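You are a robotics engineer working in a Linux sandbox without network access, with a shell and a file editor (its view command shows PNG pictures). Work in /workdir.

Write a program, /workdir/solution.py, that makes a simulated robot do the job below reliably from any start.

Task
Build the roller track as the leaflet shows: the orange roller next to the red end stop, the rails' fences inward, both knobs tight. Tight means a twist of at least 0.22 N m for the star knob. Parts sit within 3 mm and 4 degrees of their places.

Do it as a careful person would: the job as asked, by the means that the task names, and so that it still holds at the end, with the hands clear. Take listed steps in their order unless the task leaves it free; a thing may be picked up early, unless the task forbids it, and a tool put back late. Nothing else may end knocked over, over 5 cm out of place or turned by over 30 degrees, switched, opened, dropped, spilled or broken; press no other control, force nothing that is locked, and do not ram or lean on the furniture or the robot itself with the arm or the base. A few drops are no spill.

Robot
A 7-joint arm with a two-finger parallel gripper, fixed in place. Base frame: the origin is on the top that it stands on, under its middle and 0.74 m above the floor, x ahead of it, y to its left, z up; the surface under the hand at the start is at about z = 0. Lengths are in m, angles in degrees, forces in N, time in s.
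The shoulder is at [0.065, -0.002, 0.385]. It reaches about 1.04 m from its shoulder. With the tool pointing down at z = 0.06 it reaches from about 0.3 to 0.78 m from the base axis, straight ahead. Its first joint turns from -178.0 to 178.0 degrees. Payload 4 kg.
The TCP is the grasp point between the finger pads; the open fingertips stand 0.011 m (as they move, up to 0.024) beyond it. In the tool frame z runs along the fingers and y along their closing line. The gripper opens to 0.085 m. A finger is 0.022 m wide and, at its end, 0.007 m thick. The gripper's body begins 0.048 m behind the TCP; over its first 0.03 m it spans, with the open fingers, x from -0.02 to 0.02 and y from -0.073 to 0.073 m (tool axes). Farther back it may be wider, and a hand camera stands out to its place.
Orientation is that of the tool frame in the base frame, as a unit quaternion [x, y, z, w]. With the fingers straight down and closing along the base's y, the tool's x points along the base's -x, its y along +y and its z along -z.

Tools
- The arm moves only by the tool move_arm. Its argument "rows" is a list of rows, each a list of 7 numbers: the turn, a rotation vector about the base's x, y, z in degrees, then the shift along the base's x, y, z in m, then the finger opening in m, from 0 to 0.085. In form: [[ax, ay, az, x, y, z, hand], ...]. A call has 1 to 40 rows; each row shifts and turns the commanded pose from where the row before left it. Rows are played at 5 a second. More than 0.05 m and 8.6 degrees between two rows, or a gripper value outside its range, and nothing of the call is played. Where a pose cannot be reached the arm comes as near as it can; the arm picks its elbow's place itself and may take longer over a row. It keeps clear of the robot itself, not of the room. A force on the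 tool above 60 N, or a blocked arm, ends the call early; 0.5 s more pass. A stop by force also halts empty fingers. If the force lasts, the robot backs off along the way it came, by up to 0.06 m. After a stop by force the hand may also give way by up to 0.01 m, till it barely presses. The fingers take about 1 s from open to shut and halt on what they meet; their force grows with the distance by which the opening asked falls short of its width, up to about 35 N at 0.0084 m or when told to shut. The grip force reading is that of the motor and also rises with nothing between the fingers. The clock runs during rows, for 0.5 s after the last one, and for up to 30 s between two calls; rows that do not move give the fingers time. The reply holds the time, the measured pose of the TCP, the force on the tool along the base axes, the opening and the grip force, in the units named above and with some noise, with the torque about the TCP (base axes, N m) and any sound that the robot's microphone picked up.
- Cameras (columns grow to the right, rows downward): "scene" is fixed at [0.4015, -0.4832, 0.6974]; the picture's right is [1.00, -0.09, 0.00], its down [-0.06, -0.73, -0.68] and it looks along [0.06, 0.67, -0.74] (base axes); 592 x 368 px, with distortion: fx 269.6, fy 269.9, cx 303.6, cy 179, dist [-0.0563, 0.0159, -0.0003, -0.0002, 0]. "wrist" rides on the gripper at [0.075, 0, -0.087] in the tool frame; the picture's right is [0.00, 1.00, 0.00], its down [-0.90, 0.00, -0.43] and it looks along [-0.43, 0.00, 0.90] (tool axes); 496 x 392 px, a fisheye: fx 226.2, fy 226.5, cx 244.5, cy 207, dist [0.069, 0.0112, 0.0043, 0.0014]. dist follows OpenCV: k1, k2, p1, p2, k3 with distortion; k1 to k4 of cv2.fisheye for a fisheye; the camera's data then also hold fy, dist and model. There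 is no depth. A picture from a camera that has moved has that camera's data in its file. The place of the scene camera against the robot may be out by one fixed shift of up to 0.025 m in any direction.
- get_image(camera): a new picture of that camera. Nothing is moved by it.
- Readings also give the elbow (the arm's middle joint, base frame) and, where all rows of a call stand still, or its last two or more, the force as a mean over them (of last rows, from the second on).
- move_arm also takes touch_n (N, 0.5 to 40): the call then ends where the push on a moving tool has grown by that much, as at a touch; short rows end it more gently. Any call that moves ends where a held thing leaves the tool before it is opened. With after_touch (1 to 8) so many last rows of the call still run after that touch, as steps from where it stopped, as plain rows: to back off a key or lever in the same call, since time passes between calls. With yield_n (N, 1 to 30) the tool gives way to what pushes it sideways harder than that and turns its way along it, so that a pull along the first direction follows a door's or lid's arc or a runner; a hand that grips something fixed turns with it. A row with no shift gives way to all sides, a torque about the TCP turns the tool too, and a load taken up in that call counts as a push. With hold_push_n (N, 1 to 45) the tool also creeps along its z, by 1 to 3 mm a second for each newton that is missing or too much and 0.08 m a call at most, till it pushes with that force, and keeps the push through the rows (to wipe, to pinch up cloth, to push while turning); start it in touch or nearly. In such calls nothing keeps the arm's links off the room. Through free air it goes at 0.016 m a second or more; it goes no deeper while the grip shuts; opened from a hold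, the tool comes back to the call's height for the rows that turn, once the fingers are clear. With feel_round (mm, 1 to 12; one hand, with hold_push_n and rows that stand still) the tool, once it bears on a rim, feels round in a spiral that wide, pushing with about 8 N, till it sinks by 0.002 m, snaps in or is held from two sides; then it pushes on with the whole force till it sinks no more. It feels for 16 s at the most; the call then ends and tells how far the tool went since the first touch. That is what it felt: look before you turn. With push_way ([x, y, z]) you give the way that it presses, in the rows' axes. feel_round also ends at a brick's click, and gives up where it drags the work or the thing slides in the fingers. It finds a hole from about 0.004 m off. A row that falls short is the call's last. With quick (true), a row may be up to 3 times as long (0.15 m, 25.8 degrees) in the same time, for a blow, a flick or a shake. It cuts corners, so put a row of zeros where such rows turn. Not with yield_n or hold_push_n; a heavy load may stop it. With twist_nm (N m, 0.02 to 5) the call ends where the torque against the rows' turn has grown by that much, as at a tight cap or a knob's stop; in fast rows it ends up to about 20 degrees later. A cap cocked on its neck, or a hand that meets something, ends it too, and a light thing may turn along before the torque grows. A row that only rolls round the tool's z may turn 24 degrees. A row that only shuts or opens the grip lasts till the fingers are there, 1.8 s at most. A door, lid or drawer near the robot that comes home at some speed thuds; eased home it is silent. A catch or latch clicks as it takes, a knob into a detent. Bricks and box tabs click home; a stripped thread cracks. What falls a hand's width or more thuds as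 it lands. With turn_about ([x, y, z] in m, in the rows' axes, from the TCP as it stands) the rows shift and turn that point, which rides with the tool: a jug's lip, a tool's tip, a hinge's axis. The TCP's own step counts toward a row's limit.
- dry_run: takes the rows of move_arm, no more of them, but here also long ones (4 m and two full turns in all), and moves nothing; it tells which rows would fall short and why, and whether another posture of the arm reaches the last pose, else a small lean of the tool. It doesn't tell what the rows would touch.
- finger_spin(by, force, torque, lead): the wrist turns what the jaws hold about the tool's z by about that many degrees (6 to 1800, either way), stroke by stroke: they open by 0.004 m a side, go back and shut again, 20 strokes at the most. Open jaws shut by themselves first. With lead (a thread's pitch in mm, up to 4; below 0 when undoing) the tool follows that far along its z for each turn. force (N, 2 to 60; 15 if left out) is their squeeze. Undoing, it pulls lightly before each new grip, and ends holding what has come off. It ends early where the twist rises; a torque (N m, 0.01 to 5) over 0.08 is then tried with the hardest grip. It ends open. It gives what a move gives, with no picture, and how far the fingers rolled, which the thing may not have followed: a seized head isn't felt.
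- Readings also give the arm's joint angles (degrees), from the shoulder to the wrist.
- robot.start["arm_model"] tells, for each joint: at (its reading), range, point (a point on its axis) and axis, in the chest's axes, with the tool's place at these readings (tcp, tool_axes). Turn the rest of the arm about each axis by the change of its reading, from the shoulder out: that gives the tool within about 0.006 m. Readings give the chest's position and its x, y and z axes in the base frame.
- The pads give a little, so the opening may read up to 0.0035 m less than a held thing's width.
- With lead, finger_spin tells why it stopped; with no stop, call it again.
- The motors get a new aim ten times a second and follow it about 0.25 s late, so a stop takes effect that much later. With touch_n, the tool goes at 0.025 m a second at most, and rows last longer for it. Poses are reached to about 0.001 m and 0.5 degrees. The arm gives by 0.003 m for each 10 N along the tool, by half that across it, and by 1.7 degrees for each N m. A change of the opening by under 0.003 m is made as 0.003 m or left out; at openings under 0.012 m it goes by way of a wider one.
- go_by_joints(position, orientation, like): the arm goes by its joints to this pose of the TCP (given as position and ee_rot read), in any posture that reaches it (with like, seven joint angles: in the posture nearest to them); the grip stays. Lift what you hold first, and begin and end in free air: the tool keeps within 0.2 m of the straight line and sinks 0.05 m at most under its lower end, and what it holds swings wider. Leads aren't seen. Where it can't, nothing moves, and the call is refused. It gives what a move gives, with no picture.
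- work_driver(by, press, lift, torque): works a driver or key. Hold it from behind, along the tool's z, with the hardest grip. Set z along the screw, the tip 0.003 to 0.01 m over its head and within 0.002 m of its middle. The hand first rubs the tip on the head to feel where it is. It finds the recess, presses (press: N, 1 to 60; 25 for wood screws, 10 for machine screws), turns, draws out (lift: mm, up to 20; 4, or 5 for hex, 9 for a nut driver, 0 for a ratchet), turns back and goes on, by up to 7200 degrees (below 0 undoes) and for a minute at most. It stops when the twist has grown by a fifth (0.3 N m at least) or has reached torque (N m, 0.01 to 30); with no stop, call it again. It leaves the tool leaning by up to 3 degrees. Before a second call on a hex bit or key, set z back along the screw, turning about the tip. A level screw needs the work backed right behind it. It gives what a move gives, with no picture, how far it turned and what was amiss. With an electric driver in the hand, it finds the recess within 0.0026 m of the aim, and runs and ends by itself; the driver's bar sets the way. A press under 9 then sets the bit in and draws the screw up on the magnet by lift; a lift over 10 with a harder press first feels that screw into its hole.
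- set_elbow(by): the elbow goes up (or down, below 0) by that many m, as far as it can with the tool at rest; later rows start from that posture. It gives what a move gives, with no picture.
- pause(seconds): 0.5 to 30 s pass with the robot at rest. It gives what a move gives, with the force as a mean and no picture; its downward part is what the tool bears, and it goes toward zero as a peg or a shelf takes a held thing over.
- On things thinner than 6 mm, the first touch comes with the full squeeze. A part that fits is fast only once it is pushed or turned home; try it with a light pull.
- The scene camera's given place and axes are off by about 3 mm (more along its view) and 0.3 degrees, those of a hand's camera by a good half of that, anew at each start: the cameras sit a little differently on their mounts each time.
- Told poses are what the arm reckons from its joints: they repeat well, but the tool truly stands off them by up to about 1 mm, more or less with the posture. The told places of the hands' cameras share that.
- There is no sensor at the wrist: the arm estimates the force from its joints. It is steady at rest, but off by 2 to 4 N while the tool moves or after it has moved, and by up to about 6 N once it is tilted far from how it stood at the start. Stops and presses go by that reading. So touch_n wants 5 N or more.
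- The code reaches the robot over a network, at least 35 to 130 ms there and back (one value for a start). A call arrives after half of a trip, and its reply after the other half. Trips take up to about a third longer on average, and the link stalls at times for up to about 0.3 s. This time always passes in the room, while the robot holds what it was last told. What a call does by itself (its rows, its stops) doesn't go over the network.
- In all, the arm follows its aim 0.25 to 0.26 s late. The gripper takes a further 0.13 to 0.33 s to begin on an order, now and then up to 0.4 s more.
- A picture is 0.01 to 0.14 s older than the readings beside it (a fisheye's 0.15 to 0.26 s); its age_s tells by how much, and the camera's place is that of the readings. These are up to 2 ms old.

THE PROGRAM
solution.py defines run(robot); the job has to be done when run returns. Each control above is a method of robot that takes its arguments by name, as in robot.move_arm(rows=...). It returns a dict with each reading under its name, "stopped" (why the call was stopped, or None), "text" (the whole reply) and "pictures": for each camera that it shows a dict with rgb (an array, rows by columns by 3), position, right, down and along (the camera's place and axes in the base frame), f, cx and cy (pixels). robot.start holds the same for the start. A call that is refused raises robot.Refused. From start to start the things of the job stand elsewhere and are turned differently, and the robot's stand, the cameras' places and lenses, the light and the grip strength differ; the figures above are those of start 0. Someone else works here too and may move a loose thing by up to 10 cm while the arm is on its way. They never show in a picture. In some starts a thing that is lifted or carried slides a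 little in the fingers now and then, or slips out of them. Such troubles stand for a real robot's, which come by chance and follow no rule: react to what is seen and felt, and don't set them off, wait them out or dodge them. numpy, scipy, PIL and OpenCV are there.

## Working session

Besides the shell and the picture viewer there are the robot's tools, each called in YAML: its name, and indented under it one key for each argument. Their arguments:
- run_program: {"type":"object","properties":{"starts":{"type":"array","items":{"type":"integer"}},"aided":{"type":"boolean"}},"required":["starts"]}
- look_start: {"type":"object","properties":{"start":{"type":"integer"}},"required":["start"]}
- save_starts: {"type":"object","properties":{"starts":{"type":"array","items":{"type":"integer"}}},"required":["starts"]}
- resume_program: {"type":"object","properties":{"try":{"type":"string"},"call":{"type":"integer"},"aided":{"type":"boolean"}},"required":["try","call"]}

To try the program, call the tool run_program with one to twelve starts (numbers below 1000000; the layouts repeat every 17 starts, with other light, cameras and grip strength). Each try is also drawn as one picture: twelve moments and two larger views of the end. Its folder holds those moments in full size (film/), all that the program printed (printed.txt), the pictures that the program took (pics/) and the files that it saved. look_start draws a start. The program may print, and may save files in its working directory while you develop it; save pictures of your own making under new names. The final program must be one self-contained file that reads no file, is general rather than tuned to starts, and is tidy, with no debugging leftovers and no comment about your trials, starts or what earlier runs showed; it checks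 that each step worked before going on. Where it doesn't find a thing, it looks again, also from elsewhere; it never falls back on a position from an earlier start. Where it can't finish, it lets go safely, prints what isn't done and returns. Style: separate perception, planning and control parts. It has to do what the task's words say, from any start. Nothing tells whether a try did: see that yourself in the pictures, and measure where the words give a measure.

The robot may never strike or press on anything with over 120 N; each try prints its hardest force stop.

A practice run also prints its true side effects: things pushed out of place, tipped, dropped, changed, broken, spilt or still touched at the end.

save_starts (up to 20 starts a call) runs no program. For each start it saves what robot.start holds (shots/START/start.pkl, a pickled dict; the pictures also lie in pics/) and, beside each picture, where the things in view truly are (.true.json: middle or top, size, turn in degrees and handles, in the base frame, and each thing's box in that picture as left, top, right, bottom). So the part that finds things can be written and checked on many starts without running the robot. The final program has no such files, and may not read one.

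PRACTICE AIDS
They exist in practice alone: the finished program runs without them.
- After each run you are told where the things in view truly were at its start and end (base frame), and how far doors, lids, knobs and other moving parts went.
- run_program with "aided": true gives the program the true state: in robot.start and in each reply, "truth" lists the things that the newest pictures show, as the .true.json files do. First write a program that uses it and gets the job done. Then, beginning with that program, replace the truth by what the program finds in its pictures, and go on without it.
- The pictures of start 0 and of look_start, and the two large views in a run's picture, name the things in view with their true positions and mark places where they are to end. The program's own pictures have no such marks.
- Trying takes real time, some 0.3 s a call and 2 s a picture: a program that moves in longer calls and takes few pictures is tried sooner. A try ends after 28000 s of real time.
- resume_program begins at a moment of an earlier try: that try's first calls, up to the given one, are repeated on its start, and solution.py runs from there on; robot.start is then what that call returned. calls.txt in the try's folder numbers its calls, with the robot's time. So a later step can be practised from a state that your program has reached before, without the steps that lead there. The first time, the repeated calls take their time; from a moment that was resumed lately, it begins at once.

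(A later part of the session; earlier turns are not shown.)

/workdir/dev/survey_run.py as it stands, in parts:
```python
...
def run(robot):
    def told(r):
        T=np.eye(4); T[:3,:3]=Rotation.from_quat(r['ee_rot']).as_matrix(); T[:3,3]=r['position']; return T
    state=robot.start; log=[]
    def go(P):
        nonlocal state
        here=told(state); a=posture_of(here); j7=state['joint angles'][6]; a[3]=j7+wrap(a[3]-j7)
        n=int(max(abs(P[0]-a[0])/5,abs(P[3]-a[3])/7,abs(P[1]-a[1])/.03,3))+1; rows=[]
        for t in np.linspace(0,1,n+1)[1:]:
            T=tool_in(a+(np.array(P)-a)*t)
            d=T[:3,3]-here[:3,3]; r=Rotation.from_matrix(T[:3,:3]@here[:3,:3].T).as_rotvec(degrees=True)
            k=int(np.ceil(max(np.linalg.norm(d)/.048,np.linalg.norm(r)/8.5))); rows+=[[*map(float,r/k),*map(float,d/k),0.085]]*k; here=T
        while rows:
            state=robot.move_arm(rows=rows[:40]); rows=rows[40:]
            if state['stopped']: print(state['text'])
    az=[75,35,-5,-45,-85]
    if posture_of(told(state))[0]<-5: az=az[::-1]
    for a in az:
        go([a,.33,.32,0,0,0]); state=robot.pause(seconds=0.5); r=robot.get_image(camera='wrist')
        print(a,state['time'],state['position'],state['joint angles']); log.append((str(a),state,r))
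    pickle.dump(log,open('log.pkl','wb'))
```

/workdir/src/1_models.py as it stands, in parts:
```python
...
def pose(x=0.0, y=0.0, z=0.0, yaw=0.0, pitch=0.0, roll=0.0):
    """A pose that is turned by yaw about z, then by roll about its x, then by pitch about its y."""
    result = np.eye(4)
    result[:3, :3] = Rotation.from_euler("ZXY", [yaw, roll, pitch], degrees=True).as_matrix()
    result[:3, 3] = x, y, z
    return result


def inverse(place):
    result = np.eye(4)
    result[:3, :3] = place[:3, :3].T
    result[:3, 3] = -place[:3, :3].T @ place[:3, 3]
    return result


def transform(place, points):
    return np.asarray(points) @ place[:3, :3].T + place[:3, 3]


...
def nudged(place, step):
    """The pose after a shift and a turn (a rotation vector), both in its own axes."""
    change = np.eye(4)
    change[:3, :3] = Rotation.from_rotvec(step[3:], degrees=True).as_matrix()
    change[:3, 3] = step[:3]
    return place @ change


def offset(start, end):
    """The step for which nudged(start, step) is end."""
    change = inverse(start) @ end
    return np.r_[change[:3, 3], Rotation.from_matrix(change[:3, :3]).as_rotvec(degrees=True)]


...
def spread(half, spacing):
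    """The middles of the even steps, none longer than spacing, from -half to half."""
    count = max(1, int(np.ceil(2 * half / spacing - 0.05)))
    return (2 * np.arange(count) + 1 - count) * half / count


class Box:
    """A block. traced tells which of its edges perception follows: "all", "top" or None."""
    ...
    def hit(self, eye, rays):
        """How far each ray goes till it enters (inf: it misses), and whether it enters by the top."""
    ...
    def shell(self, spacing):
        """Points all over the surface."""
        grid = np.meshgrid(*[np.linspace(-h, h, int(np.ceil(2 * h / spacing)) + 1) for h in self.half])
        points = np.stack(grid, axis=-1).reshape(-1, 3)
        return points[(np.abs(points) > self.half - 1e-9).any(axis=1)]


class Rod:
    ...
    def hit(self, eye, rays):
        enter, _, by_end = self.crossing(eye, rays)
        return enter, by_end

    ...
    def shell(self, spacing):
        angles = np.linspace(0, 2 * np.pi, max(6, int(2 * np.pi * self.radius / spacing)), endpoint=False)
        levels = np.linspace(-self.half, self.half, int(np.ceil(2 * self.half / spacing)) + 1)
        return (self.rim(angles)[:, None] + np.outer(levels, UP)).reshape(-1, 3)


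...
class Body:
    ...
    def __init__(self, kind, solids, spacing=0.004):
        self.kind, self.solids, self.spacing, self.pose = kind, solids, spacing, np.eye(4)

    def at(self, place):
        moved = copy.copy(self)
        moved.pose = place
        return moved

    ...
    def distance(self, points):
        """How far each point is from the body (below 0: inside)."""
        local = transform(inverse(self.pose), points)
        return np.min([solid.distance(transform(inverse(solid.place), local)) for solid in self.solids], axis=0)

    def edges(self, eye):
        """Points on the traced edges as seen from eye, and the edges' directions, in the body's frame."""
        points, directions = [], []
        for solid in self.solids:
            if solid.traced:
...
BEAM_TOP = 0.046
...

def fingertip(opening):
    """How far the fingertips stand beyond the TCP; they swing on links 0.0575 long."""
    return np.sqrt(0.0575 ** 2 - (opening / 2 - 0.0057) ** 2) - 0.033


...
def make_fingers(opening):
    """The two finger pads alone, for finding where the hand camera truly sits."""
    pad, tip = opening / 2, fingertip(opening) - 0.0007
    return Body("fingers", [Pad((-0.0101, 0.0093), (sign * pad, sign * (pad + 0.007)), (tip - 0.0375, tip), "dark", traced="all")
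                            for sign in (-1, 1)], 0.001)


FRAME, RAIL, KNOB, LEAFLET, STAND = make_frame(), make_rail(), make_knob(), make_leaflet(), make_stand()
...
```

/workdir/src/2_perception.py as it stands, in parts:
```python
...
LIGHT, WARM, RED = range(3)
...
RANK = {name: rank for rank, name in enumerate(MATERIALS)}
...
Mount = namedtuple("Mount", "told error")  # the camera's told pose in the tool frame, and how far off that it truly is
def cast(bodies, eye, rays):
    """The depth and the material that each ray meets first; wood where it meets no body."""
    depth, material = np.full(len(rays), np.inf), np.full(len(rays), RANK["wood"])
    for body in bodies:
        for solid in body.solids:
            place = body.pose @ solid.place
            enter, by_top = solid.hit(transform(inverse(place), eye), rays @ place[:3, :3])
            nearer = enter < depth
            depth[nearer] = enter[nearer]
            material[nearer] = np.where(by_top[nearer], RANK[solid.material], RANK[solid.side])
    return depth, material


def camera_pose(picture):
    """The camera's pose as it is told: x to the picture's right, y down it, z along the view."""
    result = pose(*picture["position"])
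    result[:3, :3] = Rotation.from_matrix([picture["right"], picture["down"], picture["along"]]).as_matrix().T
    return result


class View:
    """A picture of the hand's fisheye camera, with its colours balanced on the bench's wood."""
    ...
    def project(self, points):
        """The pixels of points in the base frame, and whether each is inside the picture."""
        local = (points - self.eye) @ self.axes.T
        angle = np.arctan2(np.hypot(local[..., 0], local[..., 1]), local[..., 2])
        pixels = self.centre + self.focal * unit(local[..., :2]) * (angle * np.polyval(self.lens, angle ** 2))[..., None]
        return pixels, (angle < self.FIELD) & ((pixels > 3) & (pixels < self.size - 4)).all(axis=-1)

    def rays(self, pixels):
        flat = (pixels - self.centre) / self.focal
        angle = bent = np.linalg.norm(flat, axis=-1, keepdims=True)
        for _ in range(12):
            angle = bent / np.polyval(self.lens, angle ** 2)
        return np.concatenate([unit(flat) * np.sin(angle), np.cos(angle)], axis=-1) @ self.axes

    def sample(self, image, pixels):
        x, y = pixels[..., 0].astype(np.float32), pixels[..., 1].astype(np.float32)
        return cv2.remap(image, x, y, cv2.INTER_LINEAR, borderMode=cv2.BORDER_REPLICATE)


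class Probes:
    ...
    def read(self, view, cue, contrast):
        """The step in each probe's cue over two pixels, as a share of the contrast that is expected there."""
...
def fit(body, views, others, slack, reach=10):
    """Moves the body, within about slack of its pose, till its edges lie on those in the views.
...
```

View /workdir/m1.png

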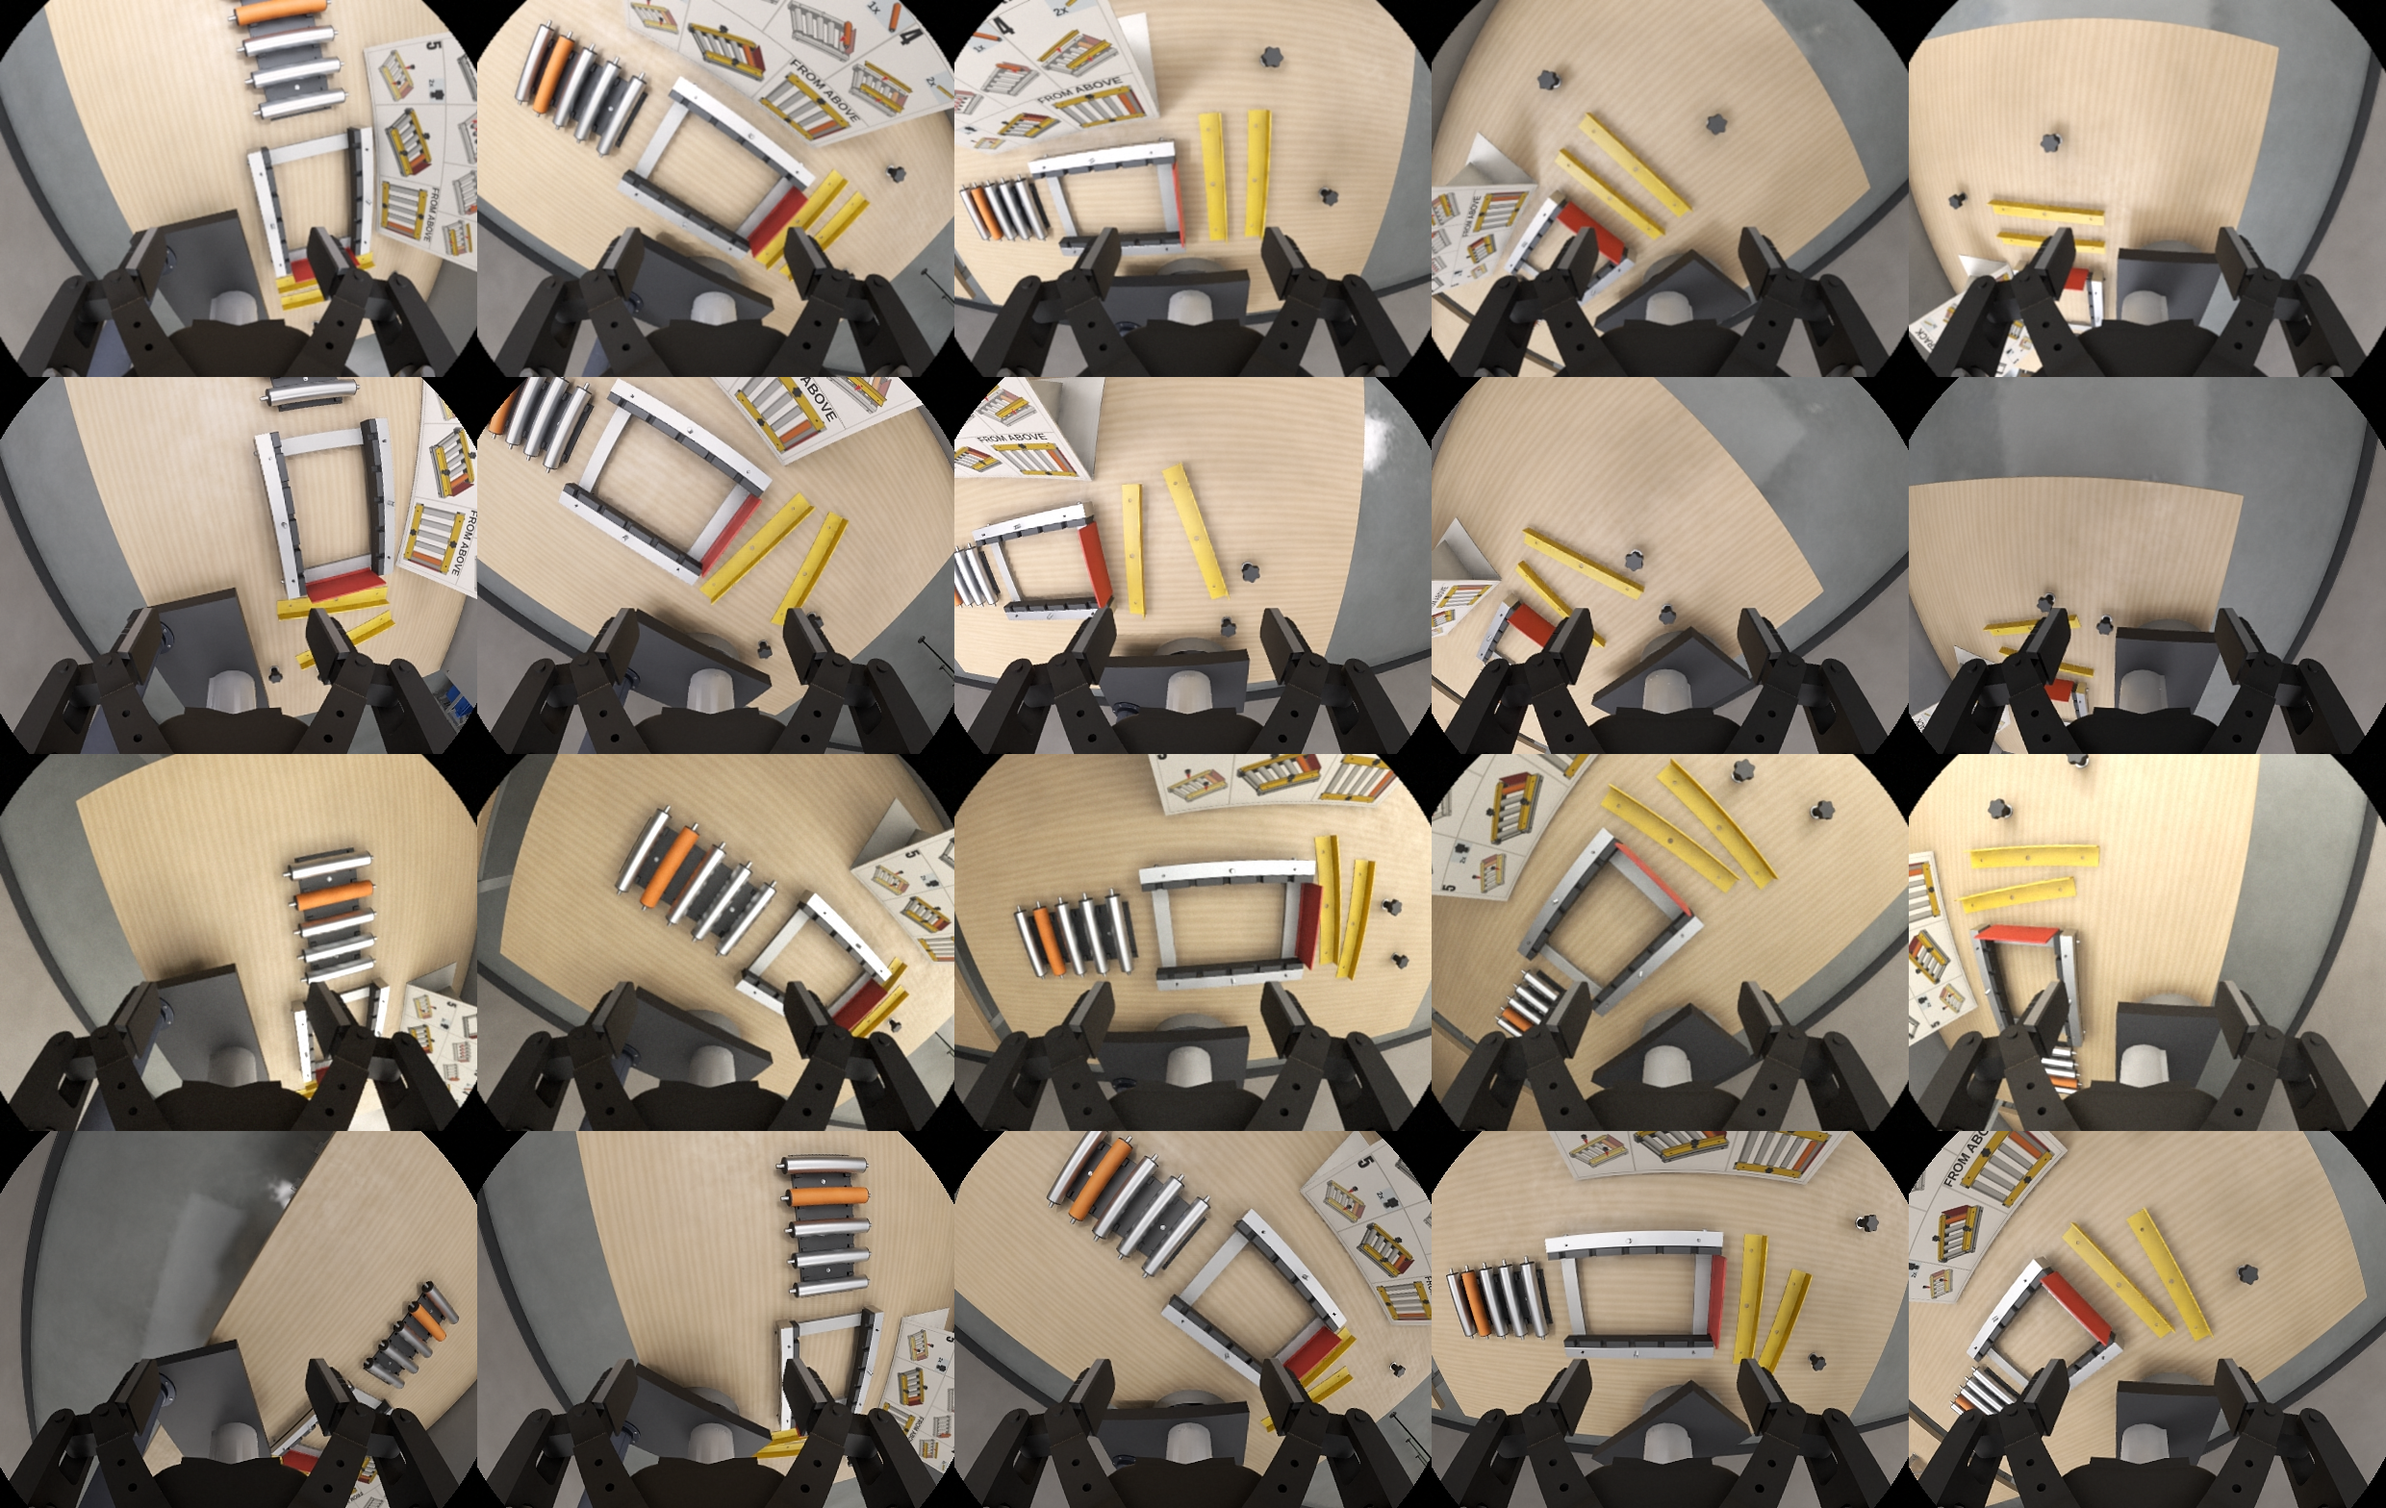

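```bash
cd /workdir; python - <<'E'
s=open('src/1_models.py').read()
s=s.replace('''        self.kind, self.solids, self.spacing, self.pose = kind, solids, spacing, np.eye(4)
''','''        self.kind, self.solids, self.spacing, self.pose = kind, solids, spacing, np.eye(4)
        points = self.shell(0.1)
        self.bounds = Box(*zip(points.min(axis=0) - 0.002, points.max(axis=0) + 0.002), None)
''')
s=s.replace('''        angles = np.linspace(0, 2 * np.pi, max(6, int(2 * np.pi * self.radius / spacing)), endpoint=False)''','''        angles = np.linspace(0, 2 * np.pi, max(12, int(2 * np.pi * self.radius / spacing)), endpoint=False)''')
s=s.replace('''        local = transform(inverse(self.pose), points)
        return np.min([solid.distance(transform(inverse(solid.place), local)) for solid in self.solids], axis=0)
''','''        local = transform(inverse(self.pose), points)
        result = self.bounds.distance(local - self.bounds.place[:3, 3])
        near = result < 0.04
        if near.any():
            result[near] = np.min([solid.distance(transform(inverse(solid.place), local[near])) for solid in self.solids], axis=0)
        return result
''')
s=s.replace('"""How far each point is from the body (below 0: inside)."""','"""How far each point is from the body (below 0: inside); farther points get a lower bound."""')
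open('src/1_models.py','w').write(s)
s=open('src/2_perception.py').read()
old=s[s.index("    for body in bodies:\n        for solid in body.solids:"):s.index("    return depth, material")]
new='''    for body in bodies:
        to_middle = transform(body.pose, body.bounds.place[:3, 3]) - eye
        near = np.flatnonzero(to_middle @ to_middle - (rays @ to_middle) ** 2 < body.bounds.half @ body.bounds.half)
        for solid in body.solids if len(near) else ():
            place = body.pose @ solid.place
            enter, by_top = solid.hit(transform(inverse(place), eye), rays[near] @ place[:3, :3])
            nearer = enter < depth[near]
            depth[near[nearer]] = enter[nearer]
            material[near[nearer]] = np.where(by_top[nearer], RANK[solid.material], RANK[solid.side])
'''
s=s.replace(old,new)
s+='''

def calibrate(shots):
    """Finds the hand camera's mount from (picture, told tool pose) pairs that show the open fingers."""
    mounts = [inverse(tool) @ camera_pose(picture) for picture, tool in shots]
    told = nudged(mounts[0], np.mean([offset(mounts[0], mount) for mount in mounts], axis=0))
    errors = []
    for picture, _ in shots:
        view = View(picture, WIDE_OPEN, Mount(told, np.zeros(3)))
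        found = fit(make_fingers(WIDE_OPEN).at(view.tool), [view], [], [0.002] * 3 + [0.01] * 3, reach=12)
        if found.support > 0.75:
            errors.append(offset(found.body.pose, view.tool)[:3])
    return Mount(told, np.median(errors, axis=0) if errors else np.zeros(3))


def ramp(values, start, end):
    return np.clip((values - start) / (end - start), 0, 1)


def tones(view):
    """For each pixel, how well it passes for each of the tones that the patterns are made of."""
    red, green, blue = np.moveaxis(cv2.GaussianBlur(view.colours, (0, 0), 0.6) + 0.02, -1, 0)
    light = view.cues[..., LIGHT]
    grey = ramp(red / blue, 1.22, 1.12)
    yellow = ramp(blue / green, 0.70, 0.60) * ramp(red / green, 1.52, 1.40)
    orange = ramp(blue / green, 0.80, 0.68) * ramp(red / green, 1.30, 1.42) * ramp(red / green, 2.3, 2.0)
    crimson = ramp(red / green, 1.6, 1.9) * ramp(blue / green, 0.60, 0.72)
    plain = 1 - np.maximum.reduce([yellow, orange, crimson])
    dark = ramp(light, 0.58, 0.45) * plain
    bare = np.maximum(1 - grey, ramp(light, 0.85, 0.92)) * plain * (1 - dark)
    return {"dark": dark, "pale": 1 - dark, "metal": grey * ramp(light, 0.35, 0.55), "yellow": yellow, "orange": orange,
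            "red": cv2.dilate(crimson, np.ones((3, 3))), "bare": bare, "covered": np.maximum(grey, 1 - bare),
            "dull": plain, "ground": np.maximum(bare, ramp(light, 0.62, 0.42))}


def spots(xs, ys):
    return np.array(list(itertools.product(xs, ys)))


def ring(radius, count):
    angles = np.linspace(0, 2 * np.pi, count, endpoint=False)
    return radius * np.stack([np.cos(angles), np.sin(angles)], axis=1)


# How each thing looks from above: groups of points, each with its tone and its height. The search starts from every
# place that has the first group's tone. The last figure is the turn after which the look repeats.
Pattern = namedtuple("Pattern", "groups period")


def roller_pattern(tone):
    return Pattern([(tone, 0.025, spots([-0.05, 0.0, 0.05], [0.0])),
                    ("bare", 0.02, spots([-0.092, 0.092], [-0.013, 0.013])),
                    (tone, 0.025, spots(spread(0.075, 0.015), [-0.005, 0.005])),
                    ("ground", 0.02, spots(spread(0.075, 0.025), [-0.021, 0.021]))], 180)


PATTERNS = {
    "frame": Pattern([("red", 0.05, spots([0.148], spread(0.075, 0.03))),
                      ("dark", BEAM_TOP, spots(spread(0.14, 0.03), [-0.085, 0.085])),
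                      ("pale", BEAM_TOP, spots(spread(0.14, 0.03), [-0.102, 0.102])),
                      ("pale", BEAM_TOP, spots([-0.162, 0.162], [-0.087, 0.087]))], 360),
    "leaflet": Pattern([("covered", 0.007, spots([0.006], [-0.2, 0.0, 0.2])),
                        ("bare", 0.007, spots([-0.007], [-0.19, -0.1, 0.0, 0.1, 0.19])),
                        ("bare", 0.007, spots([0.006], [-0.222, 0.222])),
                        ("covered", 0.007, spots([0.006, 0.02], spread(0.2, 0.04))),
                        ("pale", 0.007, spots([0.01], spread(0.2, 0.04)))], 360),
    "steel roller": roller_pattern("metal"),
    "orange roller": roller_pattern("orange"),
    "rail": Pattern([("yellow", 0.008, spots([-0.125, 0.0, 0.125], [0.0])),
                     ("yellow", 0.008, spots(spread(0.135, 0.03), [-0.012, 0.012])),
                     ("dull", 0.008, spots([-0.155, 0.155], [-0.01, 0.01]))], 180),
    "knob": Pattern([("dark", 0.032, ring(0.006, 3)), ("pale", 0.032, ring(0.028, 12)), ("dark", 0.032, ring(0.012, 8)),
                     ("pale", 0.032, ring(0.036, 12))], 1),
}


class Mosaic:
    """The bench from above, pieced together from the nearest of some views."""

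    CELL = 0.0025

    def __init__(self, views):
        self.views, self.levels = views, {}
        eyes = np.array([view.eye for view in views])
        margin = 1.2 * eyes[:, 2].max()
        self.corner = eyes[:, :2].min(axis=0) - margin
        self.shape = np.ceil((eyes[:, :2].max(axis=0) + margin - self.corner) / self.CELL).astype(int)
        self.tones = [tones(view) for view in views]
        self.hidden = [self.hidden_pixels(view) for view in views]

    @staticmethod
    def hidden_pixels(view):
        width, height = view.size
        pixels = np.stack(np.meshgrid(np.arange(1.5, width, 4), np.arange(1.5, height, 4)), axis=-1)
        depth = cast([view.hand, STAND], view.eye, view.rays(pixels.reshape(-1, 2)))[0]
        coarse = cv2.dilate(np.isfinite(depth).reshape(pixels.shape[:2]).astype(np.uint8), np.ones((3, 3)))
        return cv2.resize(coarse, (int(width), int(height)), interpolation=cv2.INTER_NEAREST)

    def level(self, height):
        """For each cell at that height, the view that shows it best (-1: none) and its pixel there."""
        if height not in self.levels:
            cells = np.stack(np.indices(self.shape), axis=-1) * self.CELL + self.corner
            points = np.dstack([cells, np.full(self.shape, height)])
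            source, pixels, nearest = np.full(self.shape, -1), np.zeros_like(cells), np.full(self.shape, np.inf)
            for index, view in enumerate(self.views):
                found, inside = view.project(points)
                distance = np.linalg.norm(points - view.eye, axis=-1)
                better = inside & (view.sample(self.hidden[index], found) == 0) & (distance < np.minimum(nearest, 2 * view.eye[2]))
                source[better], pixels[better], nearest[better] = index, found[better], distance[better]
            self.levels[height] = source, pixels
        return self.levels[height]

    def layer(self, tone, height):
        """That tone's map at that height; nan where no view shows the place."""
        source, pixels = self.level(height)
        layer = np.full(self.shape, np.nan, np.float32)
        for index, view in enumerate(self.views):
            layer[source == index] = view.sample(self.tones[index][tone], pixels)[source == index]
        layer[[0, -1]] = layer[:, [0, -1]] = np.nan
        return layer

    def matches(self, pattern, count, least=0.3):
        """The poses on the bench at which the pattern fits best, the best first."""
        layers = [self.layer(tone, height) for tone, height, _ in pattern.groups]
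        seeds = 2 * np.argwhere(layers[0][::2, ::2] > 0.5)
        anchor = pattern.groups[0][2].mean(axis=0)
        found = []
        for yaw in np.arange(0, pattern.period, 2.0):
            turn = pose(yaw=yaw)[:2, :2]
            cells, score = seeds, np.ones(len(seeds))
            for layer, (_, _, points) in zip(layers, pattern.groups):
                where = np.clip(cells[:, None] + np.rint((points - anchor) @ turn.T / self.CELL).astype(int), 0, self.shape - 1)
                score = score * np.nan_to_num(layer[where[..., 0], where[..., 1]], nan=0.5).mean(axis=1)
                cells, score = cells[score > least], score[score > least]
            found.append(np.c_[cells * self.CELL + self.corner - turn @ anchor, np.full(len(cells), yaw), score])
        found, best = np.vstack(found), []
        while len(found) and len(best) < count:
            x, y, yaw, score = found[found[:, 3].argmax()]
            best.append((pose(x, y, 0, yaw), score))
            found = found[np.hypot(found[:, 0] - x, found[:, 1] - y) > 0.025]
        return best
'''
open('src/2_perception.py','w').write(s)
s=open('src/1_models.py').read()
s=s.replace('''def fingertip(opening):''','''WIDE_OPEN = 0.085


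def fingertip(opening):''')
open('src/1_models.py','w').write(s)
E
sed -i 's/go(\[a,.33,.32,0,0,0\])/go([a,.30,.32,0,-15,0])/' dev/survey_run.py; cat src/[1-3]*.py dev/survey_run.py > solution.py; python -c "exec(open('solution.py').read())"
```

```text
(no output)
```

run_program:
  starts: [18,21,22,23,25,28,29,30,31,32,33,34]

```text
start 18: the program ran to its end; ended at 20 s after 15 calls; force stops 0; side effects: none; picture: runs/010_start18/film.png
truly, at the start (base frame, m): steel roller middle [0.28, 0.587, 0.019], turned -90.0 degrees; steel roller middle [0.28, 0.363, 0.019], turned -90.0 degrees; steel roller middle [0.28, 0.475, 0.019], turned -90.0 degrees; steel roller middle [0.28, 0.419, 0.019], turned -90.0 degrees; brake roller middle [0.28, 0.531, 0.019], turned -90.0 degrees; guide rail middle [0.298, -0.07, 0.013], turned 2.0 degrees; guide rail middle [0.3, -0.156, 0.013], turned -1.0 degrees; star knob middle [0.26, -0.322, 0.02], turned 6.0 degrees; star knob middle [0.531, -0.177, 0.02], turned 26.0 degrees; track frame middle [0.28, 0.15, 0.039], turned -90.0 degrees; leaflet middle [0.528, 0.236, 0.133], turned -88.0 degrees
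truly, at the end (base frame, m): steel roller middle [0.28, 0.587, 0.019], turned -90.0 degrees; steel roller middle [0.28, 0.363, 0.019], turned -90.0 degrees; steel roller middle [0.28, 0.475, 0.019], turned -90.0 degrees; steel roller middle [0.28, 0.419, 0.019], turned -90.0 degrees; brake roller middle [0.28, 0.531, 0.019], turned -90.0 degrees; guide rail middle [0.298, -0.07, 0.013], turned 2.0 degrees; guide rail middle [0.3, -0.156, 0.013], turned -1.0 degrees; star knob middle [0.26, -0.322, 0.02], turned 6.0 degrees; star knob middle [0.531, -0.177, 0.02], turned 26.0 degrees
75 5.0 [0.1578, 0.367, 0.3211] [80.0, 5.9, 5.6, 119.8, -1.2, 39.3, 1.3]
35 8.8 [0.3719, 0.2178, 0.3199] [59.6, 6.1, 27.4, 120.4, -5.2, 39.4, 6.0]
-5 12.6 [0.438, -0.0328, 0.3204] [33.2, 6.5, 42.9, 120.9, -9.0, 39.6, 10.4]
-45 16.2 [0.3295, -0.2686, 0.3197] [10.2, 9.1, 63.2, 121.3, -15.1, 40.4, 16.8]
-85 19.8 [0.0929, -0.3783, 0.3196] [-21.8, 12.1, 74.8, 121.4, -21.4, 42.1, 23.8]

start 21: the program ran to its end; ended at 20 s after 15 calls; force stops 0; side effects: none; picture: runs/010_start21/film.png
truly, at the start (base frame, m): steel roller middle [0.33, 0.737, 0.019], turned -90.0 degrees; steel roller middle [0.33, 0.513, 0.019], turned -90.0 degrees; steel roller middle [0.33, 0.625, 0.019], turned -90.0 degrees; steel roller middle [0.33, 0.569, 0.019], turned -90.0 degrees; brake roller middle [0.33, 0.681, 0.019], turned -90.0 degrees; guide rail middle [0.329, 0.087, 0.013], turned -8.0 degrees; guide rail middle [0.354, -0.044, 0.013], turned 15.0 degrees; star knob middle [0.151, -0.095, 0.02], turned -124.0 degrees; star knob middle [0.283, -0.14, 0.02], turned -111.0 degrees; track frame middle [0.33, 0.3, 0.039], turned -90.0 degrees; leaflet middle [0.631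, 0.32, 0.133], turned -105.0 degrees
truly, at the end (base frame, m): steel roller middle [0.33, 0.737, 0.019], turned -90.0 degrees; steel roller middle [0.33, 0.513, 0.019], turned -90.0 degrees; steel roller middle [0.33, 0.625, 0.019], turned -90.0 degrees; steel roller middle [0.33, 0.569, 0.019], turned -90.0 degrees; brake roller middle [0.33, 0.681, 0.019], turned -90.0 degrees; guide rail middle [0.329, 0.087, 0.013], turned -8.0 degrees; guide rail middle [0.354, -0.044, 0.013], turned 15.0 degrees; star knob middle [0.151, -0.095, 0.02], turned -124.0 degrees; star knob middle [0.283, -0.14, 0.02], turned -111.0 degrees
75 5.6 [0.1579, 0.3672, 0.3207] [71.6, 6.1, -3.5, 119.7, 0.5, 39.0, -0.2]
35 9.2 [0.3717, 0.218, 0.3198] [46.9, 6.1, 13.6, 119.8, -3.0, 39.5, 3.2]
-5 12.7 [0.4386, -0.0332, 0.3197] [26.8, 6.3, 35.3, 120.7, -6.7, 39.4, 7.7]
-45 16.2 [0.3286, -0.2686, 0.3201] [3.5, 7.7, 55.1, 121.0, -12.3, 40.2, 14.1]
-85 19.6 [0.0936, -0.3785, 0.3195] [-24.7, 10.8, 70.3, 121.3, -18.7, 41.4, 20.7]

start 22: the program ran to its end; ended at 21 s after 15 calls; force stops 0; side effects: none; picture: runs/010_start22/film.png
truly, at the start (base frame, m): steel roller middle [0.28, 0.537, 0.019], turned -90.0 degrees; steel roller middle [0.28, 0.313, 0.019], turned -90.0 degrees; steel roller middle [0.28, 0.425, 0.019], turned -90.0 degrees; steel roller middle [0.28, 0.369, 0.019], turned -90.0 degrees; brake roller middle [0.28, 0.481, 0.019], turned -90.0 degrees; guide rail middle [0.283, -0.136, 0.013], turned -7.0 degrees; guide rail middle [0.28, -0.225, 0.013], turned 4.0 degrees; star knob middle [0.248, -0.332, 0.02], turned -22.0 degrees; star knob middle [0.392, -0.349, 0.02], turned 40.0 degrees; leaflet middle [0.553, 0.183, 0.133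], turned -94.0 degrees; track frame middle [0.28, 0.1, 0.039], turned -90.0 degrees
truly, at the end (base frame, m): steel roller middle [0.28, 0.537, 0.019], turned -90.0 degrees; steel roller middle [0.28, 0.313, 0.019], turned -90.0 degrees; steel roller middle [0.28, 0.425, 0.019], turned -90.0 degrees; steel roller middle [0.28, 0.369, 0.019], turned -90.0 degrees; brake roller middle [0.28, 0.481, 0.019], turned -90.0 degrees; guide rail middle [0.283, -0.136, 0.013], turned -7.0 degrees; guide rail middle [0.28, -0.225, 0.013], turned 4.0 degrees; star knob middle [0.248, -0.332, 0.02], turned -22.0 degrees; star knob middle [0.392, -0.349, 0.02], turned 40.0 degrees
75 5.9 [0.1581, 0.3675, 0.3195] [72.9, 6.3, -1.8, 119.7, -0.2, 38.9, 0.4]
35 9.7 [0.3717, 0.2176, 0.32] [48.7, 6.1, 15.1, 119.8, -2.4, 39.6, 2.6]
-5 13.6 [0.4387, -0.0329, 0.3202] [28.1, 6.3, 37.1, 120.7, -7.5, 39.5, 9.1]
-45 17.3 [0.3286, -0.2689, 0.3201] [4.8, 7.9, 56.8, 121.1, -12.9, 40.2, 14.3]
-85 20.9 [0.0935, -0.379, 0.3202] [-24.2, 11.1, 71.0, 121.1, -18.9, 41.7, 21.0]

start 23: the program ran to its end; ended at 21 s after 15 calls; force stops 0; side effects: none; picture: runs/010_start23/film.png
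truly, at the start (base frame, m): steel roller middle [0.33, 0.337, 0.019], turned -90.0 degrees; steel roller middle [0.33, 0.113, 0.019], turned -90.0 degrees; steel roller middle [0.33, 0.225, 0.019], turned -90.0 degrees; steel roller middle [0.33, 0.169, 0.019], turned -90.0 degrees; brake roller middle [0.33, 0.281, 0.019], turned -90.0 degrees; guide rail middle [0.357, -0.313, 0.013], turned 9.0 degrees; guide rail middle [0.314, -0.392, 0.013], turned 0.0 degrees; star knob middle [0.215, -0.563, 0.02], turned -128.0 degrees; star knob middle [0.359, -0.48, 0.02], turned -173.0 degrees; leaflet middle [0.645, -0.202, 0.133], turned -86.0 degrees; track frame middle [0.33, -0.1, 0.039], turned -90.0 degrees
truly, at the end (base frame, m): steel roller middle [0.33, 0.337, 0.019], turned -90.0 degrees; steel roller middle [0.33, 0.113, 0.019], turned -90.0 degrees; steel roller middle [0.33, 0.225, 0.019], turned -90.0 degrees; steel roller middle [0.33, 0.169, 0.019], turned -90.0 degrees; brake roller middle [0.33, 0.281, 0.019], turned -90.0 degrees; guide rail middle [0.357, -0.313, 0.013], turned 9.0 degrees; guide rail middle [0.314, -0.392, 0.013], turned 0.0 degrees; star knob middle [0.215, -0.563, 0.02], turned -128.0 degrees; star knob middle [0.359, -0.48, 0.02], turned -173.0 degrees
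75 6.6 [0.1586, 0.367, 0.3195] [41.0, 8.7, -37.6, 118.9, 9.4, 39.3, -9.1]
35 10.1 [0.3713, 0.2175, 0.3201] [17.3, 7.0, -19.5, 119.2, 4.8, 39.3, -4.7]
-5 13.8 [0.4389, -0.0325, 0.3198] [-5.9, 6.3, -0.6, 119.6, -0.3, 39.2, 0.5]
-45 17.3 [0.3288, -0.2692, 0.3198] [-28.2, 6.0, 18.7, 120.1, -3.4, 39.3, 4.0]
-85 21.0 [0.093, -0.3782, 0.3201] [-51.3, 6.4, 37.8, 120.6, -7.7, 39.7, 8.9]

start 25: the program ran to its end; ended at 21 s after 15 calls; force stops 0; side effects: none; picture: runs/010_start25/film.png
truly, at the start (base frame, m): steel roller middle [0.33, 0.737, 0.019], turned -90.0 degrees; steel roller middle [0.33, 0.513, 0.019], turned -90.0 degrees; steel roller middle [0.33, 0.625, 0.019], turned -90.0 degrees; steel roller middle [0.33, 0.569, 0.019], turned -90.0 degrees; brake roller middle [0.33, 0.681, 0.019], turned -90.0 degrees; guide rail middle [0.333, 0.096, 0.013], turned -5.0 degrees; guide rail middle [0.294, -0.033, 0.013], turned 3.0 degrees; star knob middle [0.256, -0.191, 0.02], turned -147.0 degrees; star knob middle [0.393, -0.116, 0.02], turned 37.0 degrees; leaflet middle [0.595, 0.246, 0.133], turned -92.0 degrees; track frame middle [0.33, 0.3, 0.039], turned -90.0 degrees
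truly, at the end (base frame, m): steel roller middle [0.33, 0.737, 0.019], turned -90.0 degrees; steel roller middle [0.33, 0.513, 0.019], turned -90.0 degrees; steel roller middle [0.33, 0.625, 0.019], turned -90.0 degrees; steel roller middle [0.33, 0.569, 0.019], turned -90.0 degrees; brake roller middle [0.33, 0.681, 0.019], turned -90.0 degrees; guide rail middle [0.333, 0.096, 0.013], turned -5.0 degrees; guide rail middle [0.294, -0.033, 0.013], turned 3.0 degrees; star knob middle [0.256, -0.191, 0.02], turned -147.0 degrees; star knob middle [0.393, -0.116, 0.02], turned 37.0 degrees
75 5.8 [0.1579, 0.3667, 0.3203] [73.5, 6.2, -1.6, 119.6, 0.5, 39.2, -0.2]
35 10.0 [0.3718, 0.2192, 0.3207] [48.5, 6.0, 15.3, 119.9, -3.4, 39.4, 3.6]
-5 13.3 [0.4377, -0.0327, 0.3196] [28.9, 6.3, 37.4, 120.7, -6.7, 39.6, 7.3]
-45 17.5 [0.3295, -0.2702, 0.3195] [4.0, 8.2, 56.1, 120.9, -13.2, 40.1, 14.9]
-85 20.8 [0.0934, -0.3783, 0.32] [-24.2, 10.8, 71.1, 121.3, -19.1, 41.7, 21.2]

start 28: the program ran to its end; ended at 28 s after 16 calls; force stops 0; side effects: none; picture: runs/010_start28/film.png
truly, at the start (base frame, m): steel roller middle [0.33, 0.537, 0.019], turned -90.0 degrees; steel roller middle [0.33, 0.313, 0.019], turned -90.0 degrees; steel roller middle [0.33, 0.425, 0.019], turned -90.0 degrees; steel roller middle [0.33, 0.369, 0.019], turned -90.0 degrees; brake roller middle [0.33, 0.481, 0.019], turned -90.0 degrees; guide rail middle [0.304, -0.129, 0.013], turned -179.0 degrees; guide rail middle [0.415, -0.206, 0.013], turned -6.0 degrees; star knob middle [0.203, -0.228, 0.02], turned 177.0 degrees; star knob middle [0.306, -0.354, 0.02], turned 79.0 degrees; leaflet middle [0.634, 0.097, 0.133], turned -94.0 degrees; track frame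 middle [0.33, 0.1, 0.039], turned -90.0 degrees
truly, at the end (base frame, m): steel roller middle [0.33, 0.537, 0.019], turned -90.0 degrees; steel roller middle [0.33, 0.313, 0.019], turned -90.0 degrees; steel roller middle [0.33, 0.425, 0.019], turned -90.0 degrees; steel roller middle [0.33, 0.369, 0.019], turned -90.0 degrees; brake roller middle [0.33, 0.481, 0.019], turned -90.0 degrees; guide rail middle [0.304, -0.129, 0.013], turned -179.0 degrees; guide rail middle [0.415, -0.206, 0.013], turned -6.0 degrees; star knob middle [0.203, -0.228, 0.02], turned 177.0 degrees; star knob middle [0.306, -0.354, 0.02], turned 79.0 degrees
75 13.4 [0.159, 0.367, 0.3201] [72.0, 6.3, -3.3, 119.5, 1.0, 39.3, -1.1]
35 17.1 [0.3708, 0.2175, 0.3205] [52.5, 5.7, 19.8, 120.5, -4.3, 39.0, 5.1]
-5 20.5 [0.4385, -0.0331, 0.3197] [27.3, 6.5, 36.1, 120.5, -7.1, 39.6, 8.2]
-45 24.2 [0.3284, -0.2685, 0.3197] [4.2, 7.7, 55.6, 121.2, -12.1, 39.9, 13.5]
-85 27.9 [0.0939, -0.3783, 0.3193] [-25.0, 10.7, 70.0, 121.4, -18.9, 41.4, 21.1]

start 29: the program ran to its end; ended at 18 s after 15 calls; force stops 0; side effects: none; picture: runs/010_start29/film.png
truly, at the start (base frame, m): steel roller middle [0.28, 0.587, 0.019], turned -90.0 degrees; steel roller middle [0.28, 0.363, 0.019], turned -90.0 degrees; steel roller middle [0.28, 0.475, 0.019], turned -90.0 degrees; steel roller middle [0.28, 0.419, 0.019], turned -90.0 degrees; brake roller middle [0.28, 0.531, 0.019], turned -90.0 degrees; guide rail middle [0.23, -0.099, 0.013], turned 1.0 degrees; guide rail middle [0.27, -0.165, 0.013], turned 3.0 degrees; star knob middle [0.229, -0.311, 0.02], turned 85.0 degrees; star knob middle [0.434, -0.236, 0.02], turned 19.0 degrees; track frame middle [0.28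, 0.15, 0.039], turned -90.0 degrees
truly, at the end (base frame, m): steel roller middle [0.28, 0.587, 0.019], turned -90.0 degrees; steel roller middle [0.28, 0.363, 0.019], turned -90.0 degrees; steel roller middle [0.28, 0.475, 0.019], turned -90.0 degrees; steel roller middle [0.28, 0.419, 0.019], turned -90.0 degrees; brake roller middle [0.28, 0.531, 0.019], turned -90.0 degrees; guide rail middle [0.23, -0.099, 0.013], turned 1.0 degrees; guide rail middle [0.27, -0.165, 0.013], turned 3.0 degrees; star knob middle [0.229, -0.311, 0.02], turned 85.0 degrees; star knob middle [0.434, -0.236, 0.02], turned 19.0 degrees
75 4.8 [0.158, 0.3675, 0.3195] [81.2, 6.0, 7.3, 120.1, -1.9, 38.9, 2.4]
35 8.0 [0.3717, 0.2174, 0.3205] [56.1, 6.0, 23.6, 120.2, -4.6, 39.5, 5.3]
-5 11.2 [0.438, -0.033, 0.3198] [35.0, 6.7, 44.4, 120.9, -8.4, 39.6, 9.2]
-45 14.7 [0.329, -0.2682, 0.3199] [8.7, 8.9, 61.9, 121.1, -15.3, 40.9, 17.4]
-85 18.1 [0.0933, -0.3789, 0.3197] [-21.9, 12.2, 74.4, 121.3, -21.0, 42.1, 23.4]

start 30: the program ran to its end; ended at 21 s after 15 calls; force stops 0; side effects: none; picture: runs/010_start30/film.png
truly, at the start (base frame, m): steel roller middle [0.33, 0.637, 0.019], turned -90.0 degrees; steel roller middle [0.33, 0.413, 0.019], turned -90.0 degrees; steel roller middle [0.33, 0.525, 0.019], turned -90.0 degrees; steel roller middle [0.33, 0.469, 0.019], turned -90.0 degrees; brake roller middle [0.33, 0.581, 0.019], turned -90.0 degrees; guide rail middle [0.293, 0.003, 0.013], turned -3.0 degrees; guide rail middle [0.26, -0.117, 0.013], turned -13.0 degrees; star knob middle [0.249, -0.235, 0.02], turned 174.0 degrees; star knob middle [0.312, -0.22, 0.02], turned 110.0 degrees; leaflet middle [0.581, 0.273, 0.133], turned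 -95.0 degrees; track frame middle [0.33, 0.2, 0.039], turned -90.0 degrees
truly, at the end (base frame, m): steel roller middle [0.33, 0.637, 0.019], turned -90.0 degrees; steel roller middle [0.33, 0.413, 0.019], turned -90.0 degrees; steel roller middle [0.33, 0.525, 0.019], turned -90.0 degrees; steel roller middle [0.33, 0.469, 0.019], turned -90.0 degrees; brake roller middle [0.33, 0.581, 0.019], turned -90.0 degrees; guide rail middle [0.293, 0.003, 0.013], turned -3.0 degrees; guide rail middle [0.26, -0.117, 0.013], turned -13.0 degrees; star knob middle [0.249, -0.235, 0.02], turned 174.0 degrees; star knob middle [0.312, -0.22, 0.02], turned 110.0 degrees
75 6.1 [0.158, 0.3675, 0.3196] [55.6, 7.4, -21.5, 119.0, 5.2, 39.3, -5.1]
35 9.9 [0.3714, 0.2177, 0.3192] [30.8, 6.3, -3.7, 119.8, -0.3, 38.9, 0.5]
-5 13.6 [0.439, -0.0323, 0.32] [8.0, 6.0, 14.3, 120.0, -2.4, 39.2, 2.5]
-45 17.2 [0.329, -0.2692, 0.3204] [-16.0, 6.1, 32.5, 120.7, -6.6, 39.2, 7.6]
-85 20.7 [0.0928, -0.3787, 0.3202] [-37.6, 7.8, 53.8, 120.7, -11.8, 40.5, 13.4]

start 31: the program ran to its end; ended at 20 s after 15 calls; force stops 0; side effects: none; picture: runs/010_start31/film.png
truly, at the start (base frame, m): steel roller middle [0.33, 0.737, 0.019], turned -90.0 degrees; steel roller middle [0.33, 0.513, 0.019], turned -90.0 degrees; steel roller middle [0.33, 0.625, 0.019], turned -90.0 degrees; steel roller middle [0.33, 0.569, 0.019], turned -90.0 degrees; brake roller middle [0.33, 0.681, 0.019], turned -90.0 degrees; guide rail middle [0.29, 0.108, 0.013], turned 2.0 degrees; guide rail middle [0.424, -0.028, 0.013], turned -27.0 degrees; star knob middle [0.288, -0.17, 0.02], turned -59.0 degrees; star knob middle [0.423, -0.155, 0.02], turned -138.0 degrees; track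 frame middle [0.33, 0.3, 0.039], turned -90.0 degrees; leaflet middle [0.635, 0.377, 0.133], turned -85.0 degrees
truly, at the end (base frame, m): steel roller middle [0.33, 0.737, 0.019], turned -90.0 degrees; steel roller middle [0.33, 0.513, 0.019], turned -90.0 degrees; steel roller middle [0.33, 0.625, 0.019], turned -90.0 degrees; steel roller middle [0.33, 0.569, 0.019], turned -90.0 degrees; brake roller middle [0.33, 0.681, 0.019], turned -90.0 degrees; guide rail middle [0.29, 0.108, 0.013], turned 2.0 degrees; guide rail middle [0.424, -0.028, 0.013], turned -27.0 degrees; star knob middle [0.288, -0.17, 0.02], turned -59.0 degrees; star knob middle [0.423, -0.155, 0.02], turned -138.0 degrees
75 5.7 [0.1582, 0.3674, 0.319] [71.2, 6.4, -4.2, 119.8, 1.2, 38.8, -1.2]
35 9.4 [0.3715, 0.2174, 0.3202] [46.1, 6.0, 12.8, 119.9, -3.0, 39.4, 3.9]
-5 13.0 [0.4386, -0.0327, 0.3204] [26.6, 6.1, 34.8, 120.8, -6.2, 39.2, 6.8]
-45 16.8 [0.3292, -0.269, 0.3203] [3.3, 7.8, 54.9, 120.9, -12.2, 40.3, 13.8]
-85 20.3 [0.0933, -0.3785, 0.32] [-25.2, 10.6, 69.8, 121.2, -18.4, 41.5, 20.8]

start 32: the program ran to its end; ended at 20 s after 15 calls; force stops 0; side effects: none; picture: runs/010_start32/film.png
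truly, at the start (base frame, m): steel roller middle [0.613, 0.146, 0.019], turned -135.0 degrees; steel roller middle [0.455, -0.012, 0.019], turned -135.0 degrees; steel roller middle [0.534, 0.067, 0.019], turned -135.0 degrees; steel roller middle [0.494, 0.028, 0.019], turned -135.0 degrees; brake roller middle [0.573, 0.107, 0.019], turned -135.0 degrees; guide rail middle [0.13, -0.305, 0.013], turned -43.0 degrees; guide rail middle [0.031, -0.32, 0.013], turned -55.0 degrees; star knob middle [-0.104, -0.353, 0.02], turned 168.0 degrees; star knob middle [0.095, -0.617, 0.02], turned -117.0 degrees; track frame middle [0.304, -0.163, 0.039], turned -135.0 degrees; leaflet middle [0.453, -0.462, 0.133], turned -134.0 degrees
truly, at the end (base frame, m): steel roller middle [0.613, 0.146, 0.019], turned -135.0 degrees; steel roller middle [0.455, -0.012, 0.019], turned -135.0 degrees; steel roller middle [0.534, 0.067, 0.019], turned -135.0 degrees; steel roller middle [0.494, 0.028, 0.019], turned -135.0 degrees; brake roller middle [0.573, 0.107, 0.019], turned -135.0 degrees; guide rail middle [0.13, -0.305, 0.013], turned -43.0 degrees; guide rail middle [0.031, -0.32, 0.013], turned -55.0 degrees; star knob middle [-0.104, -0.353, 0.02], turned 168.0 degrees; star knob middle [0.095, -0.617, 0.02], turned -117.0 degrees
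-85 6.4 [0.0935, -0.3791, 0.3202] [-46.6, 6.6, 42.7, 120.9, -8.4, 39.3, 9.4]
-45 9.8 [0.3285, -0.2683, 0.32] [-23.5, 6.1, 23.8, 120.2, -4.5, 39.6, 4.8]
-5 13.4 [0.4385, -0.0334, 0.3194] [-1.3, 6.2, 4.6, 119.8, -1.3, 39.2, 1.7]
35 16.8 [0.3716, 0.2181, 0.3205] [21.4, 6.8, -14.6, 119.1, 2.9, 39.4, -2.4]
75 20.3 [0.1582, 0.3672, 0.3201] [45.2, 8.2, -33.0, 118.9, 8.2, 39.3, -8.2]

start 33: the program ran to its end; ended at 20 s after 15 calls; force stops 0; side effects: none; picture: runs/010_start33/film.png
truly, at the start (base frame, m): steel roller middle [0.33, 0.587, 0.019], turned -90.0 degrees; steel roller middle [0.33, 0.363, 0.019], turned -90.0 degrees; steel roller middle [0.33, 0.475, 0.019], turned -90.0 degrees; steel roller middle [0.33, 0.419, 0.019], turned -90.0 degrees; brake roller middle [0.33, 0.531, 0.019], turned -90.0 degrees; guide rail middle [0.275, -0.077, 0.013], turned -175.0 degrees; guide rail middle [0.32, -0.148, 0.013], turned -3.0 degrees; star knob middle [0.231, -0.304, 0.02], turned 112.0 degrees; star knob middle [0.436, -0.244, 0.02], turned 29.0 degrees; leaflet middle [0.626, 0.1, 0.133], turned -96.0 degrees; track frame middle [0.33, 0.15, 0.039], turned -90.0 degrees
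truly, at the end (base frame, m): steel roller middle [0.33, 0.587, 0.019], turned -90.0 degrees; steel roller middle [0.33, 0.363, 0.019], turned -90.0 degrees; steel roller middle [0.33, 0.475, 0.019], turned -90.0 degrees; steel roller middle [0.33, 0.419, 0.019], turned -90.0 degrees; brake roller middle [0.33, 0.531, 0.019], turned -90.0 degrees; guide rail middle [0.275, -0.077, 0.013], turned -175.0 degrees; guide rail middle [0.32, -0.148, 0.013], turned -3.0 degrees; star knob middle [0.231, -0.304, 0.02], turned 112.0 degrees; star knob middle [0.436, -0.244, 0.02], turned 29.0 degrees
75 6.2 [0.1583, 0.3669, 0.3206] [54.1, 7.1, -22.7, 119.2, 4.8, 39.1, -4.6]
35 9.7 [0.3717, 0.2181, 0.3206] [30.2, 6.5, -4.8, 119.1, 0.5, 39.7, -0.5]
-5 13.2 [0.438, -0.0327, 0.3196] [6.9, 5.8, 13.2, 120.4, -2.6, 38.8, 3.4]
-45 16.8 [0.3292, -0.269, 0.3194] [-16.6, 6.3, 31.6, 120.4, -6.0, 39.5, 6.6]
-85 20.3 [0.0928, -0.3785, 0.3204] [-38.3, 7.4, 53.0, 121.1, -11.7, 39.9, 13.3]

start 34: the program ran to its end; ended at 21 s after 15 calls; force stops 0; side effects: none; picture: runs/010_start34/film.png
truly, at the start (base frame, m): steel roller middle [0.33, 0.637, 0.019], turned -90.0 degrees; steel roller middle [0.33, 0.413, 0.019], turned -90.0 degrees; steel roller middle [0.33, 0.525, 0.019], turned -90.0 degrees; steel roller middle [0.33, 0.469, 0.019], turned -90.0 degrees; brake roller middle [0.33, 0.581, 0.019], turned -90.0 degrees; guide rail middle [0.282, -0.014, 0.013], turned -3.0 degrees; guide rail middle [0.39, -0.123, 0.013], turned 0.0 degrees; star knob middle [0.414, -0.284, 0.02], turned 42.0 degrees; star knob middle [0.331, -0.224, 0.02], turned -117.0 degrees; leaflet middle [0.636, 0.245, 0.133], turned -86.0 degrees; track frame middle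 [0.33, 0.2, 0.039], turned -90.0 degrees
truly, at the end (base frame, m): steel roller middle [0.33, 0.637, 0.019], turned -90.0 degrees; steel roller middle [0.33, 0.413, 0.019], turned -90.0 degrees; steel roller middle [0.33, 0.525, 0.019], turned -90.0 degrees; steel roller middle [0.33, 0.469, 0.019], turned -90.0 degrees; brake roller middle [0.33, 0.581, 0.019], turned -90.0 degrees; guide rail middle [0.282, -0.014, 0.013], turned -3.0 degrees; guide rail middle [0.39, -0.123, 0.013], turned 0.0 degrees; star knob middle [0.414, -0.284, 0.02], turned 42.0 degrees; star knob middle [0.331, -0.224, 0.02], turned -117.0 degrees
75 5.8 [0.1585, 0.3675, 0.3211] [62.5, 6.6, -13.1, 119.2, 2.2, 39.3, -1.6]
35 9.8 [0.3711, 0.2189, 0.3204] [39.0, 6.1, 4.3, 119.7, -0.7, 39.2, 0.5]
-5 13.4 [0.4382, -0.0337, 0.3201] [19.1, 6.1, 27.3, 120.2, -5.8, 39.7, 6.8]
-45 17.5 [0.3294, -0.2691, 0.3209] [-5.2, 6.9, 44.3, 120.5, -8.5, 40.0, 9.4]
-85 21.1 [0.0936, -0.378, 0.3193] [-30.6, 8.8, 62.2, 121.3, -14.6, 40.4, 16.2]
```

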